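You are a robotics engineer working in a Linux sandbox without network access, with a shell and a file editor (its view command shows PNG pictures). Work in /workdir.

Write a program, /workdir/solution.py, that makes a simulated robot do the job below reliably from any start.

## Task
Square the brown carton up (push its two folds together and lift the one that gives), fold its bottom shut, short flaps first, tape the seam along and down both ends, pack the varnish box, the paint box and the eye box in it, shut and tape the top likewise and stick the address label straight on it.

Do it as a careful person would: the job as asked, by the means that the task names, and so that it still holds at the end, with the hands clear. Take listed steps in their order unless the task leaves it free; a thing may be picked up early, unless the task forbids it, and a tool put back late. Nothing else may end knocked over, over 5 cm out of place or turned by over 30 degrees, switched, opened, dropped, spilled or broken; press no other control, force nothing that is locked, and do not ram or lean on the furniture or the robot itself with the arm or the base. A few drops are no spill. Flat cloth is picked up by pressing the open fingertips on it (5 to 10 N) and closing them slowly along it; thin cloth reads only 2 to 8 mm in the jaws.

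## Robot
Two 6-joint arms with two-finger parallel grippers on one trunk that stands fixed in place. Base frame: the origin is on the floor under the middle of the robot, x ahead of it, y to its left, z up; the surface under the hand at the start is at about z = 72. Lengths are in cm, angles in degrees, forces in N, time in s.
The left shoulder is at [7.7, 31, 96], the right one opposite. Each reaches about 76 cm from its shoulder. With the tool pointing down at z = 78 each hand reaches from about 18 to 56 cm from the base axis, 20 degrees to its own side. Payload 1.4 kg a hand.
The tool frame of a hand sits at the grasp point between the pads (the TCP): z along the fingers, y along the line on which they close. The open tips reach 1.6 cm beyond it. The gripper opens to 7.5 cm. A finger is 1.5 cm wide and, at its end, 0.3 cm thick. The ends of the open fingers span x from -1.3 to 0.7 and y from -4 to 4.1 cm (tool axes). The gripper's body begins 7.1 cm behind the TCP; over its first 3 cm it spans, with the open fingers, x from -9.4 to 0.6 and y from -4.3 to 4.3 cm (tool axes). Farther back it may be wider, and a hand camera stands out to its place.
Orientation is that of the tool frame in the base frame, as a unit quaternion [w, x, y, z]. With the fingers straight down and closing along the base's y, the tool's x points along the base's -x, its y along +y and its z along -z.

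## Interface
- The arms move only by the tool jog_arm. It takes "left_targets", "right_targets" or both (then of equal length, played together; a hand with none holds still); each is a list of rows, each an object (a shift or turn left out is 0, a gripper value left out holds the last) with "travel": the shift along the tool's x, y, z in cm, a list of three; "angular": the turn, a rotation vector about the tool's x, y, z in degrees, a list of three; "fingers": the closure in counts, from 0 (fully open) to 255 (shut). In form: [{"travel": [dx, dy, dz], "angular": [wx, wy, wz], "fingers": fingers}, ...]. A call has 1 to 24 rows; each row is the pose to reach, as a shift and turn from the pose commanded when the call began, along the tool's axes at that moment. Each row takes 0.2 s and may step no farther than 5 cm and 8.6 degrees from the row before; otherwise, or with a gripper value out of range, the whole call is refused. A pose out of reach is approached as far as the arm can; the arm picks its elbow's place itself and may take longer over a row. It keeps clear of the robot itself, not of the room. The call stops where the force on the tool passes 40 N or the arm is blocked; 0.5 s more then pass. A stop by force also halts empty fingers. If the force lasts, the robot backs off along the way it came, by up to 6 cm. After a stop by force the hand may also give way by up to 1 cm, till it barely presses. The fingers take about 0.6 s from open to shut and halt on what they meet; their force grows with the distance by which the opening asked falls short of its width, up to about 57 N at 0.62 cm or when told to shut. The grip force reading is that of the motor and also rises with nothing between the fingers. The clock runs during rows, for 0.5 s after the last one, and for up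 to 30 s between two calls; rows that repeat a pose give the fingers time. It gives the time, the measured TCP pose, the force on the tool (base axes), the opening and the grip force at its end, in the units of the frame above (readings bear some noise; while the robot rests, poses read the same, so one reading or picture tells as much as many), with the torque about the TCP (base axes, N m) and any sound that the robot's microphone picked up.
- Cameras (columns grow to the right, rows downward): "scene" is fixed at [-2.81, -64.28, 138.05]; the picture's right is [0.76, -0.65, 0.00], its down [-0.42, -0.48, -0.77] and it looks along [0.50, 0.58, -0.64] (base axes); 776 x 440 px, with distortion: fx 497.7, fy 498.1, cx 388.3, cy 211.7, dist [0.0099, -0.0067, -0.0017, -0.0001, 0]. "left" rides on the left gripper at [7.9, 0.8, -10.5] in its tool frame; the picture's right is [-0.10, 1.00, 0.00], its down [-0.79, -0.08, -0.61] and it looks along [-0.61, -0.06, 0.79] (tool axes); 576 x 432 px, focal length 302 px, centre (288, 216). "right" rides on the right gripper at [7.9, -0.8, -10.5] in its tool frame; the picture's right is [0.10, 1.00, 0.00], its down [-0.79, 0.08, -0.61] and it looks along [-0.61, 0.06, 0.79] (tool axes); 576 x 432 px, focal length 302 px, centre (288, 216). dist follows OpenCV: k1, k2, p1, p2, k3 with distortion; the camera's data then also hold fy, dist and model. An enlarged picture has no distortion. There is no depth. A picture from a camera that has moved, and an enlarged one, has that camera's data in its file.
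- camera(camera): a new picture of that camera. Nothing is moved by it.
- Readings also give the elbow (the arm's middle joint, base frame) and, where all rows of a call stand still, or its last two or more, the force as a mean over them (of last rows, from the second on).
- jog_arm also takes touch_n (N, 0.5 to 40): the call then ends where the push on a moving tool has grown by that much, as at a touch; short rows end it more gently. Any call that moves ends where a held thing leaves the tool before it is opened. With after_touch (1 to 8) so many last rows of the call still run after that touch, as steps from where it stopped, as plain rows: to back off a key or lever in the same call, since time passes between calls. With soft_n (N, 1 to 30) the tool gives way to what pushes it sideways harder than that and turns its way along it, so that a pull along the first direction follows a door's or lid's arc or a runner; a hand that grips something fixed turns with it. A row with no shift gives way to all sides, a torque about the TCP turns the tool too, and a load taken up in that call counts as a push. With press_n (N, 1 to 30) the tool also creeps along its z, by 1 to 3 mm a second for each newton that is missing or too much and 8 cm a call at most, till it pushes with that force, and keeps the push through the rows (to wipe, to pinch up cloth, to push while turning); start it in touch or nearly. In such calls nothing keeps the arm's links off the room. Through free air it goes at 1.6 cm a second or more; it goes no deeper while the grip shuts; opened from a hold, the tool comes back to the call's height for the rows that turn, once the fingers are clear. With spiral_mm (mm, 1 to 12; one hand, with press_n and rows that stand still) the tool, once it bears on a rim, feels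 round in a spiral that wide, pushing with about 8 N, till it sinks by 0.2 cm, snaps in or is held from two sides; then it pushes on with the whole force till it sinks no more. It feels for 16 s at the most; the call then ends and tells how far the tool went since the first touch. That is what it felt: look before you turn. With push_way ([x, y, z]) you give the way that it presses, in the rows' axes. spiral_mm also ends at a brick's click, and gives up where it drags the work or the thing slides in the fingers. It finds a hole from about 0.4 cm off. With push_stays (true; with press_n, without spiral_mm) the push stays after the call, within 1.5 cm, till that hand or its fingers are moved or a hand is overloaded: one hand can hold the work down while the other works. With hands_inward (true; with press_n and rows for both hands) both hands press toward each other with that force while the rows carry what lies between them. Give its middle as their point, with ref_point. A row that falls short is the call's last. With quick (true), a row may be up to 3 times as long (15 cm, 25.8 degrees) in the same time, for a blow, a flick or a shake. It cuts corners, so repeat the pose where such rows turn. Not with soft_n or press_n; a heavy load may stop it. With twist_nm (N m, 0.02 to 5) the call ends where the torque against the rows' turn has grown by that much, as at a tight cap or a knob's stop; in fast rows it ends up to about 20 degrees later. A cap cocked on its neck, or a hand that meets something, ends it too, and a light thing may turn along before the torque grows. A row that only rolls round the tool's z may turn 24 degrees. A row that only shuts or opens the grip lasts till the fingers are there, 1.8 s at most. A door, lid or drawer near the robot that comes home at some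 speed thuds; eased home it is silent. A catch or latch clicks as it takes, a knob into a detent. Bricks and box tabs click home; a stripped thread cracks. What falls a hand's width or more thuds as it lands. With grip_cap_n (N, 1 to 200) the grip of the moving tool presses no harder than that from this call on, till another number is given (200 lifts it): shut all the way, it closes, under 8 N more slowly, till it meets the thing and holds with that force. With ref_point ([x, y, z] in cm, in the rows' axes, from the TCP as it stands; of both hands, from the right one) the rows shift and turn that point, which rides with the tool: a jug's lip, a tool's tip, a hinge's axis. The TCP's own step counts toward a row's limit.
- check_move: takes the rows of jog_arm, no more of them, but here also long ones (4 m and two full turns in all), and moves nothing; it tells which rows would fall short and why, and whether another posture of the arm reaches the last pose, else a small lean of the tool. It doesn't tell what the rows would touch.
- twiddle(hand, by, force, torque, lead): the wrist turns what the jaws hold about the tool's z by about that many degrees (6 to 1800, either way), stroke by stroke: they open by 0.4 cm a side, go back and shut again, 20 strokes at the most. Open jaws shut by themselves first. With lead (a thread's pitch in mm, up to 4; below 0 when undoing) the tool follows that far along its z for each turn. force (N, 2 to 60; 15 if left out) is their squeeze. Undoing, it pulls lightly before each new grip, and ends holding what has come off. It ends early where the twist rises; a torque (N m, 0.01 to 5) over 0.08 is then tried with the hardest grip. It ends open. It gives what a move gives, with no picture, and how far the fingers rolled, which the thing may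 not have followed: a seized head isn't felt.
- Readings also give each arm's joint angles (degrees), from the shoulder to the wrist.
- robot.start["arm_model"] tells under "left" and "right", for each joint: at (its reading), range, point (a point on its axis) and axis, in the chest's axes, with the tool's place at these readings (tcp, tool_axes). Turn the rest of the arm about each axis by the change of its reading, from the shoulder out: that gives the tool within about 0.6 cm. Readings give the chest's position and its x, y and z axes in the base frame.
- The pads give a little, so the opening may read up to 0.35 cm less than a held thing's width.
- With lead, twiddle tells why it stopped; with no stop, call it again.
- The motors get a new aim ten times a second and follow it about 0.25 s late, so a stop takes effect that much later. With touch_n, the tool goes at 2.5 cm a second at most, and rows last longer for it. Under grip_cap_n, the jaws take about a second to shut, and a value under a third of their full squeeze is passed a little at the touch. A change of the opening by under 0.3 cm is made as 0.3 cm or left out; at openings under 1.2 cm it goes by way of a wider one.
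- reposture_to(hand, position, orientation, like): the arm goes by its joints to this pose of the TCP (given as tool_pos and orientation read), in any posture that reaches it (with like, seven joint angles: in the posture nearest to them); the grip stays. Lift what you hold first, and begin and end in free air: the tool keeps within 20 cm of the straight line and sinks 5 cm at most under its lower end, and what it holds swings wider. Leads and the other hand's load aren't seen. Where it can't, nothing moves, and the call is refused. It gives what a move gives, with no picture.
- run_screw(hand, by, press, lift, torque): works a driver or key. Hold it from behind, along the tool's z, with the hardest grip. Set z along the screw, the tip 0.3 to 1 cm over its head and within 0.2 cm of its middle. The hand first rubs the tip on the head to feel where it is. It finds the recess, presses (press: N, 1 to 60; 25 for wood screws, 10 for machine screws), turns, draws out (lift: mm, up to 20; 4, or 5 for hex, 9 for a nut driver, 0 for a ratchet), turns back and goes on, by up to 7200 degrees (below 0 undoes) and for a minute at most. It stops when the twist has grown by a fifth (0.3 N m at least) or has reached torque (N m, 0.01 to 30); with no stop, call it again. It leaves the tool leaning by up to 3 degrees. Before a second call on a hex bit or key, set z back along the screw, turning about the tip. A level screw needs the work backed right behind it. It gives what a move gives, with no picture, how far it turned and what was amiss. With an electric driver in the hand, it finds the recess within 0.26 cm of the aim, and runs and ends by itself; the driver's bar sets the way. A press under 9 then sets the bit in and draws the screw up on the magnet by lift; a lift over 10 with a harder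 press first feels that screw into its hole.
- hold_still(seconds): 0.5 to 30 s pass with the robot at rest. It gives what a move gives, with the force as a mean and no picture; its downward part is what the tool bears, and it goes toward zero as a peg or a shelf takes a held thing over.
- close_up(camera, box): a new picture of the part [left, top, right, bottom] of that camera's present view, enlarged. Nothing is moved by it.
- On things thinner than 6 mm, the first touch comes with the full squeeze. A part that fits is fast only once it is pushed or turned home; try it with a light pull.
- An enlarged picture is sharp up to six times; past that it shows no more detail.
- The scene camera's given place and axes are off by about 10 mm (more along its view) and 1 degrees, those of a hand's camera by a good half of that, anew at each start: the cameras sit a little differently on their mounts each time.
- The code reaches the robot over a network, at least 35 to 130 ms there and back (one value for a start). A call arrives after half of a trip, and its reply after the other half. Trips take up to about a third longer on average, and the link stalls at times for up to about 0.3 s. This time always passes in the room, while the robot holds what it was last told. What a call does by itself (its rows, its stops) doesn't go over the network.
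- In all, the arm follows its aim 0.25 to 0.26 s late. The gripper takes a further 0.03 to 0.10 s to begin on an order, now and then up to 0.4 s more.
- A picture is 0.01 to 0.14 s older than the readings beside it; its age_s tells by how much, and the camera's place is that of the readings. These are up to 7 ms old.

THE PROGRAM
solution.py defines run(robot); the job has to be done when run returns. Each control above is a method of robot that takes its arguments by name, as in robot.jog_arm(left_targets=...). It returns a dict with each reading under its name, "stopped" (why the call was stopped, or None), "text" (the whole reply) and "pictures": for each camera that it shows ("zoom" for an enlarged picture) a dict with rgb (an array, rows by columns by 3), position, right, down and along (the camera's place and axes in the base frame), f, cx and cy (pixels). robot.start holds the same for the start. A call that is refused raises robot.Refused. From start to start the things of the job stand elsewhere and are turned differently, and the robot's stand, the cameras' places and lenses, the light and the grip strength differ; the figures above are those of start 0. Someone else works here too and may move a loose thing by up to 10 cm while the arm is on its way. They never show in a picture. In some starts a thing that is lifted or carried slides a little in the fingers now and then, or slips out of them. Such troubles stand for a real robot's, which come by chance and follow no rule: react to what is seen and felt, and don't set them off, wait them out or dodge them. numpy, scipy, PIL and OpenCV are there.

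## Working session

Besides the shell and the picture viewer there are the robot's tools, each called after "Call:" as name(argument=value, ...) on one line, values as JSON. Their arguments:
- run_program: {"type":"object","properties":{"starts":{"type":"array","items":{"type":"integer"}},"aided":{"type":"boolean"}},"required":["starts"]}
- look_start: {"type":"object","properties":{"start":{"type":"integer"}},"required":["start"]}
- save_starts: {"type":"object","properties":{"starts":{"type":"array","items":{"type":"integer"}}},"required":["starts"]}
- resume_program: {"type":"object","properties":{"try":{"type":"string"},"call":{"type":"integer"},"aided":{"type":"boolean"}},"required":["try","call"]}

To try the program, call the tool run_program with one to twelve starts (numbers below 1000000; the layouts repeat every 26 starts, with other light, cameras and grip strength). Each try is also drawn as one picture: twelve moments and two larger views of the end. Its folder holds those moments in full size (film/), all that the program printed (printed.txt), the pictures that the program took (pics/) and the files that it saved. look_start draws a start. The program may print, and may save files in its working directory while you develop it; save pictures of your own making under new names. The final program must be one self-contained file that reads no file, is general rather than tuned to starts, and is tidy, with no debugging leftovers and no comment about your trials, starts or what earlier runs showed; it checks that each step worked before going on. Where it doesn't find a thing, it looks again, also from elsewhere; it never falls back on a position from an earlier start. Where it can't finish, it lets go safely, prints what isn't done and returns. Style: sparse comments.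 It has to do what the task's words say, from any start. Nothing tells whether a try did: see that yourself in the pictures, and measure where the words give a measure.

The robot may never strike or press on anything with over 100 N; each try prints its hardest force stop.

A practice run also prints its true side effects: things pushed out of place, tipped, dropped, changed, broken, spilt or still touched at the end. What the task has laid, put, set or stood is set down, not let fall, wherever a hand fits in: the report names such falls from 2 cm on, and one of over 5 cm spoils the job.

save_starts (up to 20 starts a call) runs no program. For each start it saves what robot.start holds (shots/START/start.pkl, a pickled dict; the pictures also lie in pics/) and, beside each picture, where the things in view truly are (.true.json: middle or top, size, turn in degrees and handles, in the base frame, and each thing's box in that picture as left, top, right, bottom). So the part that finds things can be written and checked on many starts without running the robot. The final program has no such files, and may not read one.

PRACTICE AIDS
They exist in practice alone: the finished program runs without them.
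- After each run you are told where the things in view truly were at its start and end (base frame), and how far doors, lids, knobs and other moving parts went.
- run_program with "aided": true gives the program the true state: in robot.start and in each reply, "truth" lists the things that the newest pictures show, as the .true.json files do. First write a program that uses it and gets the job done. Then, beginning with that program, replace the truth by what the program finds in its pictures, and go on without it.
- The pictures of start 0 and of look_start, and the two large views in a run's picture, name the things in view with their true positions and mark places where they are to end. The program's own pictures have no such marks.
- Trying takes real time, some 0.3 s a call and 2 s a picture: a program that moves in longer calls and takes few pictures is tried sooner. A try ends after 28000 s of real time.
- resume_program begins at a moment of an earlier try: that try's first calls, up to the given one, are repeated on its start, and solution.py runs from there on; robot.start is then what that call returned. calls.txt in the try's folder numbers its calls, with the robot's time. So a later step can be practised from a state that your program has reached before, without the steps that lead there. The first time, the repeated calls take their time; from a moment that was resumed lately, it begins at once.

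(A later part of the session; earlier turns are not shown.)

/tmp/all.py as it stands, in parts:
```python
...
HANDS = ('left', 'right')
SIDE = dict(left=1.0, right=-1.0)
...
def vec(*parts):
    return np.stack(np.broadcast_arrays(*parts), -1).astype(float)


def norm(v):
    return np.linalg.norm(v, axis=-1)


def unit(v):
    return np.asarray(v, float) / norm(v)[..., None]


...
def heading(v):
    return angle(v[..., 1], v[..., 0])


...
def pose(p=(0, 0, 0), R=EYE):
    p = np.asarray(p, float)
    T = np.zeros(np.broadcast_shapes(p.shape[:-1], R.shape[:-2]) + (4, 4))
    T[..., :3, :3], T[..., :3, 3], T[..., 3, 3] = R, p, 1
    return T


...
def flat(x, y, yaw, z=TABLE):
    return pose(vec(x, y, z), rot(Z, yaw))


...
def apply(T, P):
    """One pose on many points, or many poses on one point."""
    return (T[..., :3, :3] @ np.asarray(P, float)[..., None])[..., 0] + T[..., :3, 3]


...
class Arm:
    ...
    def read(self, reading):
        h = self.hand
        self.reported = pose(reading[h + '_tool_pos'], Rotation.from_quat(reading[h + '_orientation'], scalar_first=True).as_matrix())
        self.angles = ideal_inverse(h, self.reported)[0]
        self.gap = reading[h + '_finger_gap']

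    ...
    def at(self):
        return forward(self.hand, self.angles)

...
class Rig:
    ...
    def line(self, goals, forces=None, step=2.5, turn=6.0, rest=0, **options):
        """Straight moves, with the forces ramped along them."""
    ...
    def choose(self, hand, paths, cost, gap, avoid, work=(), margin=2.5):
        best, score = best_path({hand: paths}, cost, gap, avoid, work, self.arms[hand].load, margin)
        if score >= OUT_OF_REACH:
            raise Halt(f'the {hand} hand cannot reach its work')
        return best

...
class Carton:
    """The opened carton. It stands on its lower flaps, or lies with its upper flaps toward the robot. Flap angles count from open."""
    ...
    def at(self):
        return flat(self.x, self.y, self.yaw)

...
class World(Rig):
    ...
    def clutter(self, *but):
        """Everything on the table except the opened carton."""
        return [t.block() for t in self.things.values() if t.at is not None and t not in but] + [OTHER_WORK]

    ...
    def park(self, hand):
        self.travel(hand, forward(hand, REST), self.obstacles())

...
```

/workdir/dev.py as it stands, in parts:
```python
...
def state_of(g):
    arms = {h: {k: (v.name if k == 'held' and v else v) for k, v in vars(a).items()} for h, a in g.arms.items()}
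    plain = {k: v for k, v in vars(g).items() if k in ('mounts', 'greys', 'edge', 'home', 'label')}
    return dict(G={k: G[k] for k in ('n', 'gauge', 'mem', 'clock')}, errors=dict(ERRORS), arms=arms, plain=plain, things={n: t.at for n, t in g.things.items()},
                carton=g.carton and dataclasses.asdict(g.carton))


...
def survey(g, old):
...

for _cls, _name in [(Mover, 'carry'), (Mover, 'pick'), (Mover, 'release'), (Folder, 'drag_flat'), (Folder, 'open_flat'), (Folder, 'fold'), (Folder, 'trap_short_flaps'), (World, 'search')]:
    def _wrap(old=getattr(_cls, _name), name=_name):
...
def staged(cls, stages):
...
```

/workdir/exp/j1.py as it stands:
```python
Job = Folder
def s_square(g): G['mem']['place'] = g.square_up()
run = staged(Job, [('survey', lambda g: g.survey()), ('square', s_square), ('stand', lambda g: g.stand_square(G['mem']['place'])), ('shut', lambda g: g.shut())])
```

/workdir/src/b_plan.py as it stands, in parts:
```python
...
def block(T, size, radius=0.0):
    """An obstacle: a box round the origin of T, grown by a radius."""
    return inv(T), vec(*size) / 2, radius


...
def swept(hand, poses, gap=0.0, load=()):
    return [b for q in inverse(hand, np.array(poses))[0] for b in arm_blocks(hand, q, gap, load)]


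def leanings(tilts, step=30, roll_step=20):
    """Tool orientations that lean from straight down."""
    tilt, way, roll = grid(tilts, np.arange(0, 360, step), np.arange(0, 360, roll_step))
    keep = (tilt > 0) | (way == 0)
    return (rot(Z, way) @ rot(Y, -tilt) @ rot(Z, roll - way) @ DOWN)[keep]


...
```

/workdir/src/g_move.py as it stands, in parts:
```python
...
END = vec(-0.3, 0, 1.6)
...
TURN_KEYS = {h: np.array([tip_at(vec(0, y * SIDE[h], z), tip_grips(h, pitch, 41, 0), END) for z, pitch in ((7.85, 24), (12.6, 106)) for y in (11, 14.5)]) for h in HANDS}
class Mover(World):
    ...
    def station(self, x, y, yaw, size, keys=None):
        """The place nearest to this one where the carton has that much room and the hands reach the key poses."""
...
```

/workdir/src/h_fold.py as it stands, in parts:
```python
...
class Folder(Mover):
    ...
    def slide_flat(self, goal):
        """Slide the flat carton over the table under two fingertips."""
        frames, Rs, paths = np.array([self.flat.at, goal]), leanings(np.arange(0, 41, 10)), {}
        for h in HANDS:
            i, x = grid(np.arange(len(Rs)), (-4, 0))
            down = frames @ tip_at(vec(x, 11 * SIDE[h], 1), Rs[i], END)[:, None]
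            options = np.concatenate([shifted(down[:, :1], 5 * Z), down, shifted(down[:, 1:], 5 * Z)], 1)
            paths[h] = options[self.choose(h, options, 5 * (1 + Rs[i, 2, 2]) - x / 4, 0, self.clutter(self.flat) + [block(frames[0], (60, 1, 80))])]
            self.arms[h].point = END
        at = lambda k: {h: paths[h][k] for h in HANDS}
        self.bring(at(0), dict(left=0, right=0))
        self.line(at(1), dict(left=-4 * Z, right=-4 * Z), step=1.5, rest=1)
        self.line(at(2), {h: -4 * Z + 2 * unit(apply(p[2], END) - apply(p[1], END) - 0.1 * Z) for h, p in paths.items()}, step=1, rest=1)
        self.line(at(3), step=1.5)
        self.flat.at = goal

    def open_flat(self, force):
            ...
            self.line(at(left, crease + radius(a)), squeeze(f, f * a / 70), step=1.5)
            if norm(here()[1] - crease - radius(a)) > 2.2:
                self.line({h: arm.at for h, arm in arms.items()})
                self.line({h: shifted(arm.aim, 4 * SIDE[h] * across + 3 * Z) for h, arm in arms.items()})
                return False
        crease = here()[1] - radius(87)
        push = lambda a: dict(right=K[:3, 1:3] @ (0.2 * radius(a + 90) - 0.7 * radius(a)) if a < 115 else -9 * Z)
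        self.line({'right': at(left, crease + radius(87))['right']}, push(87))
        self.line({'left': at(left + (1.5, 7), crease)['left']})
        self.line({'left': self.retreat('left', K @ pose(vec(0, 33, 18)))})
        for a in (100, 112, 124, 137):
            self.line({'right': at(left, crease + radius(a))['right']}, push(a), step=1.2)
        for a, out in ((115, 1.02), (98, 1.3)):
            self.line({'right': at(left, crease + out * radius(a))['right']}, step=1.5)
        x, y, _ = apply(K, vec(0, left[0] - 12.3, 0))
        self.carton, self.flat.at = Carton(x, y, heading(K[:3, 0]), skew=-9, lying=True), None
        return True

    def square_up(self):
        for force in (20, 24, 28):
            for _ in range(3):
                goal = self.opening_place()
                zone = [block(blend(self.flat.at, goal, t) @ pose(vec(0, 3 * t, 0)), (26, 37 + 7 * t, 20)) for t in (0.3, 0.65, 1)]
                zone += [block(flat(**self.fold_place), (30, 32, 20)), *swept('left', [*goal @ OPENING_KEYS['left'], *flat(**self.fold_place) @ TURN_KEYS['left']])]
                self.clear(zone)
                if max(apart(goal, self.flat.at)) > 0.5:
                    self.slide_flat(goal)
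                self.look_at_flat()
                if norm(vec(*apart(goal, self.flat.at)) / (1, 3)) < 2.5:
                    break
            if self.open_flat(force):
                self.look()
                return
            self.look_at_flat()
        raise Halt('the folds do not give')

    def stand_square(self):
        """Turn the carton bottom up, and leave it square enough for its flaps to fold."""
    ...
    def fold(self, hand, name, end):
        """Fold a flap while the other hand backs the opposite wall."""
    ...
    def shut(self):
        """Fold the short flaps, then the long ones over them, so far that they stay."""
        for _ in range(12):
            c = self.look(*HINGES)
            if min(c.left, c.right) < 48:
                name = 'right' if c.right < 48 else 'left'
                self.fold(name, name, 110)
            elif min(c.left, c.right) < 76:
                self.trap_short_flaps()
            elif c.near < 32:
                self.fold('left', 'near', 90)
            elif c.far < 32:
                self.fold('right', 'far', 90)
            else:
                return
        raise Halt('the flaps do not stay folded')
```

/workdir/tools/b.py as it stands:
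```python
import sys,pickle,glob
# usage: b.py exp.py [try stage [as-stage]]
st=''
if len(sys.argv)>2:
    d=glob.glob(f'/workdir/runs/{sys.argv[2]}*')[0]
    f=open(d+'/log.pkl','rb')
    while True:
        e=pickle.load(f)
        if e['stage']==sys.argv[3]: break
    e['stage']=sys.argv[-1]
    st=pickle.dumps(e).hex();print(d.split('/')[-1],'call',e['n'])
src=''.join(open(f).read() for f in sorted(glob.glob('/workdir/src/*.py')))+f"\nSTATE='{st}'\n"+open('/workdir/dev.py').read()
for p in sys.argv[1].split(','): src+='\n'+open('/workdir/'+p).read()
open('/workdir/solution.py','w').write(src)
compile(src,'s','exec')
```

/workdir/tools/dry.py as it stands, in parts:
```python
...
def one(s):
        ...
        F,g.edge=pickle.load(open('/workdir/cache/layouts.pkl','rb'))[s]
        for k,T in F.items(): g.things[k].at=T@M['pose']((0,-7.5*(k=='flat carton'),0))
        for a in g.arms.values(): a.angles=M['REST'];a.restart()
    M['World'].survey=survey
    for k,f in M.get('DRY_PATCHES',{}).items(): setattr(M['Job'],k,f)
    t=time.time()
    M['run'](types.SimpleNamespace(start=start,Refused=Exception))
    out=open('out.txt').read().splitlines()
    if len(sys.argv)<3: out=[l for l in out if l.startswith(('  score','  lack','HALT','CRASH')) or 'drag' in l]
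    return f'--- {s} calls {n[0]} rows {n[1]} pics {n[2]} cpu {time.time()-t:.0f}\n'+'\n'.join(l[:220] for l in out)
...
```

```bash
cd /workdir && python3 - <<'E'
def sub(f,a,b,n=1):
    s=open(f).read(); assert a in s,(f,a); open(f,'w').write(s.replace(a,b,n))
f='src/h_fold.py'
sub(f,'''        self.line({'left': at(left + (1.5, 7), crease)['left']})
        self.line({'left': self.retreat('left', K @ pose(vec(0, 33, 18)))})
''','''        self.line({'left': at(left + (2.5, 6), crease)['left']})
        x, y, _ = apply(K, vec(0, left[0] - 12.3, 0))
        self.carton, self.flat.at = Carton(x, y, heading(K[:3, 0]), lying=True), None
        self.park('left')
''')
sub(f,'''        x, y, _ = apply(K, vec(0, left[0] - 12.3, 0))
        self.carton, self.flat.at = Carton(x, y, heading(K[:3, 0]), skew=-9, lying=True), None
        return True''','''        self.carton = replace(self.carton, skew=-9)
        return True''')
sub(f,'''    def square_up(self):
''','''    def square_up(self):
        self.fold_place = self.station(max(37, self.edge + 8.5), -14, 3, (15, 16), TURN_KEYS)
''')
sub('dev.py',"'drag_flat'","'slide_flat'")
sub('dev.py',"'home', 'label')","'home', 'label', 'fold_place', 'tape_place', 'pack_place')")
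sub('tools/dry.py',"'drag' in l","'slide' in l")
open('exp/j1.py','w').write('''Job = Folder
run = staged(Job, [('survey', lambda g: g.survey()), ('square', lambda g: g.square_up()), ('stand', lambda g: g.stand_square()), ('shut', lambda g: g.shut())])
''')
E
python3 tools/b.py exp/j1.py && python3 tools/dry.py all | cut -c1-170 | grep -v "'gaze'" | awk '!s[$0]++' | head -120
```

```text
--- 0 calls 148 rows 1093 pics 31 cpu 5
  score 10 ['left', 'right'] ['square_up', 'opening_place'] 3 7 [5.1 4.9 5.4 1.8 1.8] [5.4 0.6 5.4 5.4 1.8 1.8] z [ 0.05 -0.44 -0.9 ] x [-1.   -0.02 -0.05]
21 > slide_flat [ 39.6 -14.5]
  score 7 ['left'] ['fold', 'plan_fold'] 11 [5.4 5.4 4.8 2.5 0.9 5.4] z [ 0.14 -0.24 -0.96] x [-0.16  0.95 -0.26]
  score 10 ['left'] ['trap_short_flaps', 'plan_fold'] 15 [ 4.3  2.4  0.5 -0.7 -0.6  2.4] z [ 0.37 -0.64 -0.67] x [-0.79 -0.59  0.13]
  score 33 ['right'] ['fold', 'plan_backing'] 18 [ 0.2 -0.8] z [ 0.    0.41 -0.91] x [-1.  0. -0.]
--- 1 calls 136 rows 981 pics 29 cpu 4
  score 6 ['left', 'right'] ['square_up', 'opening_place'] 8 5 [1.9 3.2 5.4 1.8 1.8] [5.4 1.7 5.4 5.4 1.8 1.8] z [ 0.02 -0.44 -0.9 ] x [-1.    0.05 -0.05]
10 > slide_flat [ 38.1 -18.4]
--- 2 calls 138 rows 1146 pics 27 cpu 5
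  score 32 ['left', 'right'] ['square_up', 'station'] 3 5 [1.8 1.8 4.9 4.9] [1.8 1.8 5.4 5.4] z [ 0.62 -0.72 -0.31] x [-0.4   0.04 -0.91]
  score 21 ['left', 'right'] ['square_up', 'opening_place'] 14 7 [ 0.1 -0.6  5.1  1.8  1.8] [ 4.4 -0.1  5.4  5.4  1.8  1.8] z [ 0.11 -0.43 -0.9 ] x [-0.99 -0.16 -0.05]
0 > slide_flat [ 41.7 -24.3]
  score 56 ['right'] ['f', 'slide_flat'] 36 [-1.9 -2.7 -1.4 -1.4] z [ 0.41  0.49 -0.77] x [0.04 0.83 0.56]
  score 16 ['left'] ['fold', 'plan_fold'] 3 [5.4 5.4 4.  1.5 0.1 5.4] z [ 0.2  -0.35 -0.91] x [-0.13  0.91 -0.38]
  score 30 ['right'] ['fold', 'plan_backing'] 7 [-0.3 -0.5] z [ 0.  0. -1.] x [0.17 0.98 0.  ]
--- 3 calls 140 rows 1074 pics 29 cpu 4
  score 11 ['left'] ['f', 'pick'] 2 [2.1 0.7 4.3 3.6] z [ 0.02 -0.17 -0.98] x [-0.1   0.98 -0.17]
10 > slide_flat [ 46.3 -15. ]
  score 6 ['left'] ['fold', 'plan_fold'] 8 [5.4 5.4 4.5 2.2 0.6 5.4] z [ 0.24 -0.14 -0.96] x [-0.47  0.85 -0.24]
  score 33 ['right'] ['fold', 'plan_backing'] 17 [ 0.2 -0.8] z [ 0.    0.41 -0.91] x [-1.  0. -0.]
--- 4 calls 139 rows 1054 pics 29 cpu 4
  score 8 ['left', 'right'] ['square_up', 'opening_place'] 5 13 [1.6 1.4 5.4 1.8 1.5] [5.4 0.4 5.4 5.4 1.8 1.8] z [ 0.14 -0.42 -0.9 ] x [-0.97 -0.23 -0.05]
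12 > slide_flat [ 40.3 -20. ]
--- 5 calls 153 rows 1166 pics 31 cpu 5
  score 7 ['left', 'right'] ['square_up', 'opening_place'] 14 7 [5.4 5.4 5.4 1.8 1.8] [5.4 1.3 5.4 5.4 1.8 1.8] z [ 0.13 -0.42 -0.9 ] x [-0.98 -0.2  -0.05]
20 > slide_flat [ 39.3 -25.5]
  score 54 ['right'] ['f', 'slide_flat'] 27 [-2.6 -2.5 -1.6 -1.6] z [ 0.42 -0.26 -0.87] x [-0.88 -0.35 -0.32]
  score 13 ['left'] ['fold', 'plan_fold'] 9 [5.4 5.4 4.7 2.4 0.8 5.4] z [ 0.2  -0.35 -0.91] x [-0.46  0.79 -0.41]
  score 9 ['left'] ['trap_short_flaps', 'plan_fold'] 14 [ 5.   2.3  0.4 -0.6 -0.5  2.4] z [ 0.41 -0.72 -0.56] x [-0.8  -0.58  0.14]
  score 15 ['right'] ['fold', 'plan_backing'] 6 [ 0.3 -0.1] z [-0.14  0.   -0.99] x [ 0.17  0.98 -0.02]
--- 6 calls 140 rows 1071 pics 29 cpu 4
10 > slide_flat [ 45.1 -27.9]
  score 29 ['right'] ['f', 'slide_flat'] 15 [-0.5 -0.2 -1.1 -1.1] z [ 0.31  0.56 -0.77] x [0.65 0.46 0.6 ]
--- 7 calls 145 rows 1176 pics 29 cpu 4
10 > slide_flat [ 43.9 -24.1]
  score 10 ['left'] ['fold', 'plan_fold'] 6 [5.4 5.4 4.4 2.  0.1 5.4] z [ 0.14 -0.24 -0.96] x [ 0.19  0.96 -0.21]
  score 36 ['right'] ['fold', 'plan_backing'] 3 [ 0.7 -0.5] z [ 0.    0.74 -0.67] x [-1.  0. -0.]
--- 8 calls 153 rows 1189 pics 31 cpu 5
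  score 54 ['left'] ['f', 'pick'] 19 [ 0.4 -2.6  4.8  0.6] z [ 0.  0. -1.] x [0. 1. 0.]
20 > slide_flat [ 42.3 -23. ]
  score 7 ['left'] ['fold', 'plan_fold'] 5 [5.4 5.4 4.8 2.5 0.9 5.4] z [ 0.14 -0.24 -0.96] x [-0.16  0.95 -0.26]
  score 25 ['right'] ['fold', 'plan_backing'] 1 [ 0.3 -0.9] z [-0.12 -0.07 -0.99] x [-0.18  0.98 -0.05]
--- 9 calls 133 rows 1030 pics 27 cpu 4
  score 25 ['left', 'right'] ['square_up', 'opening_place'] 8 10 [4.4 3.6 5.3 1.8 1.8] [3.8 1.4 5.4 5.4 1.6 1.3] z [-0.07 -0.44 -0.9 ] x [-0.97  0.25 -0.05]
0 > slide_flat [ 37.4 -29.2]
  score 37 ['left'] ['f', 'slide_flat'] 7 [ 1.3 -0.6 -1.8 -1.8] z [-0.02 -0.64 -0.77] x [-0.99 -0.1   0.11]
--- 10 calls 160 rows 1194 pics 33 cpu 5
  score 7 ['left', 'right'] ['square_up', 'opening_place'] 10 6 [1.3 4.3 5.4 1.8 1.8] [5.4 2.4 5.4 5.4 1.8 1.8] z [ 0.04 -0.44 -0.9 ] x [-1.    0.01 -0.05]
  score 10 ['left'] ['f', 'pick'] 7 [5.4 2.5 4.  2.8] z [ 0.01  0.17 -0.98] x [-0.05 -0.98 -0.17]
32 > slide_flat [42.4 -9.4]
  score 24 ['right'] ['f', 'slide_flat'] 30 [ 3.3  0.1 -0.9 -0.9] z [ 0.44  0.23 -0.87] x [-0.18  0.97  0.17]
--- 11 calls 153 rows 1163 pics 31 cpu 5
  score 10 ['left', 'right'] ['square_up', 'opening_place'] 13 12 [4.6 5.  5.4 1.8 1.7] [ 3.7 -0.1  5.4  5.4  1.8  1.8] z [ 0.11 -0.43 -0.9 ] x [-0.99 -0.16 -0.05]
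  score 19 ['left'] ['f', 'pick'] 8 [ 0.5 -0.5  4.2 -0. ] z [ 0.  0. -1.] x [-0.16  0.99  0.  ]
21 > slide_flat [ 37.8 -25.7]
  score 66 ['right'] ['f', 'slide_flat'] 50 [-2.4 -3.2 -2.9 -2.9] z [ 0.23 -0.25 -0.94] x [-0.85  0.43 -0.32]
--- 12 calls 154 rows 1143 pics 31 cpu 5
20 > slide_flat [ 43.3 -19.2]
  score 27 ['right'] ['f', 'slide_flat'] 17 [ 0.9 -1.  -0.5 -0.9] z [-0.01  0.64 -0.77] x [-0.19  0.75  0.63]
--- 13 calls 127 rows 961 pics 27 cpu 4
0 > slide_flat [ 37.6 -21.1]
--- 14 calls 164 rows 1265 pics 33 cpu 6
  score 14 ['left', 'right'] ['square_up', 'opening_place'] 4 4 [3.3 4.9 4.3 0.8 1.8] [5.4 5.4 5.4 5.4 0.9 0.7] z [ 0.08 -0.43 -0.9 ] x [-0.99 -0.09 -0.05]
  score 10 ['left'] ['f', 'pick'] 42 [3.  1.7 3.8 3. ] z [ 0.3   0.4  -0.87] x [-0.52 -0.69 -0.5 ]
  score 34 ['left'] ['f', 'pick'] 9 [ 5.4  5.4  1.2 -0.2] z [ 0.   -0.34 -0.94] x [-0.    0.94 -0.34]
35 > slide_flat [31.2 12.3]
  score 37 ['right'] ['f', 'slide_flat'] 24 [ 3.   1.3 -1.7 -1.7] z [ 0.09  0.64 -0.77] x [-0.4   0.73  0.56]
--- 15 calls 146 rows 1174 pics 29 cpu 4
10 > slide_flat [ 47.  -20.9]
--- 16 calls 141 rows 1044 pics 29 cpu 5
  score 8 ['left'] ['f', 'pick'] 19 [4.  1.2 3.9 1.4] z [ 0.  0. -1.] x [-1.   -0.07  0.  ]
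10 > slide_flat [ 45.6 -18.5]
--- 17 calls 156 rows 1236 pics 31 cpu 5
20 > slide_flat [ 38.3 -25.3]
  score 7 ['right'] ['f', 'slide_flat'] 42 [1.2 1.8 1.5 0.9] z [ 0.31  0.56 -0.77] x [0.37 0.67 0.64]
  score 12 ['left'] ['fold', 'plan_fold'] 12 [5.4 5.4 5.1 2.9 1.6 5.4] z [-0.   -0.41 -0.91] x [ 0.17  0.9  -0.4 ]
  score 9 ['left'] ['trap_short_flaps', 'plan_fold'] 15 [ 5.   2.4  0.5 -0.6 -0.4  2.4] z [ 0.41 -0.72 -0.56] x [-0.8  -0.58  0.14]
  score 20 ['right'] ['fold', 'plan_backing'] 7 [ 0.1 -1.1] z [-0.14  0.24 -0.96] x [-0.16  0.95  0.26]
--- 18 calls 149 rows 1095 pics 31 cpu 5
  score 11 ['left', 'right'] ['square_up', 'opening_place'] 7 11 [1.7 4.6 5.4 1.8 1.8] [ 4.1 -0.1  5.4  5.4  1.8  1.8] z [ 0.06 -0.44 -0.9 ] x [-1.   -0.04 -0.05]
  score 6 ['left'] ['f', 'pick'] 18 [5.4 4.4 4.  2.6] z [-0.01 -0.34 -0.94] x [ 0.03  0.94 -0.34]
22 > slide_flat [ 42.7 -10.9]
--- 19 calls 146 rows 1054 pics 31 cpu 5
--- 20 calls 142 rows 1052 pics 29 cpu 4
10 > slide_flat [ 45.8 -11.7]
--- 21 calls 137 rows 1010 pics 29 cpu 5
  score 12 ['left', 'right'] ['square_up', 'opening_place'] 5 11 [0.8 2.6 5.4 1.8 1.8] [ 3.7 -0.1  5.4  5.4  1.8  1.8] z [ 0.14 -0.42 -0.9 ] x [-0.97 -0.23 -0.05]
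  score 14 ['left'] ['f', 'pick'] 6 [ 0.8 -0.1  5.1  0.8] z [ 0.  0. -1.] x [-0.99  0.12  0.  ]
10 > slide_flat [ 41.8 -19. ]
--- 22 calls 131 rows 1081 pics 27 cpu 4
--- 23 calls 144 rows 1136 pics 29 cpu 5
  score 9 ['left', 'right'] ['square_up', 'opening_place'] 5 5 [2.2 2.  5.4 1.8 1.8] [5.4 0.3 5.4 5.4 1.8 1.8] z [ 0.05 -0.44 -0.9 ] x [-1.   -0.02 -0.05]
  score 15 ['left'] ['f', 'pick'] 33 [ 1.2 -0.2  4.8  1.4] z [ 0.  0. -1.] x [-0.22 -0.97  0.  ]
10 > slide_flat [41.7 -4.2]
  score 9 ['left'] ['fold', 'plan_fold'] 4 [5.4 5.4 4.  1.6 0.  5.4] z [ 0.24 -0.14 -0.96] x [-0.15  0.97 -0.18]
  score 36 ['right'] ['fold', 'plan_backing'] 4 [ 0.7 -0.5] z [ 0.    0.74 -0.67] x [-1.  0. -0.]
--- 24 calls 141 rows 1074 pics 29 cpu 5
  score 6 ['left', 'right'] ['square_up', 'opening_place'] 7 21 [3.1 3.8 5.4 1.8 1.8] [5.4 2.4 5.4 5.4 1.8 1.8] z [ 0.09 -0.43 -0.9 ] x [-0.99 -0.11 -0.05]
11 > slide_flat [ 45.  -11.8]
  score 51 ['right'] ['f', 'slide_flat'] 48 [-2.  -2.5 -2.  -2. ] z [ 0.5  -0.04 -0.87] x [-0.79 -0.43 -0.43]
--- 25 calls 153 rows 1240 pics 31 cpu 5
21 > slide_flat [ 38.8 -23. ]
```

```bash
cd /workdir && python3 - <<'E'
def sub(f,a,b,n=1):
    s=open(f).read(); assert a in s,(f,a); open(f,'w').write(s.replace(a,b,n))
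f='src/h_fold.py'
sub(f,'''        frames, Rs, paths = np.array([self.flat.at, goal]), leanings(np.arange(0, 41, 10)), {}
        for h in HANDS:
''','''        frames, Rs, paths, avoid = np.array([self.flat.at, goal]), leanings(np.arange(0, 41, 10)), {}, self.clutter(self.flat)
        for h in ('right', 'left'):
''')
sub(f,'''            paths[h] = options[self.choose(h, options, 5 * (1 + Rs[i, 2, 2]) - x / 4, 0, self.clutter(self.flat) + [block(frames[0], (60, 1, 80))])]
            self.arms[h].point = END
''','''            paths[h] = options[self.choose(h, options, norm(Rs[i, :, 2] - unit(vec(0.3, -0.3 * SIDE[h], -1))) * 5 + np.abs(Rs[i, 1, 0]) - x / 4, 0, avoid)]
            self.arms[h].point, avoid = END, avoid + swept(h, paths[h][1:3])
''')
sub(f,'''            elif c.near < 32:
                self.fold('left', 'near', 90)
            elif c.far < 32:
                self.fold('right', 'far', 90)
''','''            elif c.far < 32:
                self.fold('right', 'far', 90)
            elif c.near < 32:
                self.fold('left', 'near', 90)
''')
E
python3 tools/b.py exp/j1.py && python3 tools/dry.py all | cut -c1-170 | grep -v "'gaze'\|opening_place\|'pick'\|> slide" | awk '!s[$0]++' | grep -v "^---.*cpu [0-9]$" | head -50
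```

```text
  score 7 ['left'] ['fold', 'plan_fold'] 11 [5.4 5.4 4.8 2.5 0.9 5.4] z [ 0.14 -0.24 -0.96] x [-0.16  0.95 -0.26]
  score 10 ['left'] ['trap_short_flaps', 'plan_fold'] 15 [ 4.3  2.4  0.5 -0.7 -0.6  2.4] z [ 0.37 -0.64 -0.67] x [-0.79 -0.59  0.13]
  score 9 ['right'] ['fold', 'plan_backing'] 5 [2.5 0. ] z [-0.2   0.35 -0.91] x [-0.13  0.91  0.38]
  score 32 ['left', 'right'] ['square_up', 'station'] 3 5 [1.8 1.8 4.9 4.9] [1.8 1.8 5.4 5.4] z [ 0.62 -0.72 -0.31] x [-0.4   0.04 -0.91]
  score 16 ['left'] ['fold', 'plan_fold'] 3 [5.4 5.4 4.  1.5 0.1 5.4] z [ 0.2  -0.35 -0.91] x [-0.13  0.91 -0.38]
  score 16 ['right'] ['fold', 'plan_backing'] 15 [3.3 1.1] z [ 0.    0.64 -0.77] x [-0.17 -0.75 -0.63]
  score 6 ['left'] ['fold', 'plan_fold'] 8 [5.4 5.4 4.5 2.2 0.6 5.4] z [ 0.24 -0.14 -0.96] x [-0.47  0.85 -0.24]
  score 10 ['right'] ['fold', 'plan_backing'] 4 [ 2.4 -0.1] z [-0.2   0.35 -0.91] x [-0.13  0.91  0.38]
  score 13 ['left'] ['fold', 'plan_fold'] 9 [5.4 5.4 4.7 2.4 0.8 5.4] z [ 0.2  -0.35 -0.91] x [-0.46  0.79 -0.41]
  score 9 ['left'] ['trap_short_flaps', 'plan_fold'] 14 [ 5.   2.3  0.4 -0.6 -0.5  2.4] z [ 0.41 -0.72 -0.56] x [-0.8  -0.58  0.14]
  score 10 ['left'] ['fold', 'plan_fold'] 6 [5.4 5.4 4.4 2.  0.1 5.4] z [ 0.14 -0.24 -0.96] x [ 0.19  0.96 -0.21]
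  score 23 ['right'] ['fold', 'plan_backing'] 20 [2.6 0.5] z [ 0.    0.64 -0.77] x [-0.17 -0.75 -0.63]
  score 7 ['left'] ['fold', 'plan_fold'] 5 [5.4 5.4 4.8 2.5 0.9 5.4] z [ 0.14 -0.24 -0.96] x [-0.16  0.95 -0.26]
  score 9 ['right'] ['fold', 'plan_backing'] 4 [2.6 0.1] z [-0.2   0.35 -0.91] x [-0.13  0.91  0.38]
  score 10 ['left'] ['f', 'slide_flat'] 4 [3.  0.7 1.6 2.1] z [-0.02 -0.64 -0.77] x [-0.98  0.17 -0.11]
  score 12 ['left'] ['fold', 'plan_fold'] 12 [5.4 5.4 5.1 2.9 1.6 5.4] z [-0.   -0.41 -0.91] x [ 0.17  0.9  -0.4 ]
  score 9 ['left'] ['trap_short_flaps', 'plan_fold'] 15 [ 5.   2.4  0.5 -0.6 -0.4  2.4] z [ 0.41 -0.72 -0.56] x [-0.8  -0.58  0.14]
  score 8 ['right'] ['fold', 'plan_backing'] 2 [2.9 0.4] z [-0.2   0.35 -0.91] x [-0.13  0.91  0.38]
  score 9 ['left'] ['fold', 'plan_fold'] 4 [5.4 5.4 4.  1.6 0.  5.4] z [ 0.24 -0.14 -0.96] x [-0.15  0.97 -0.18]
```

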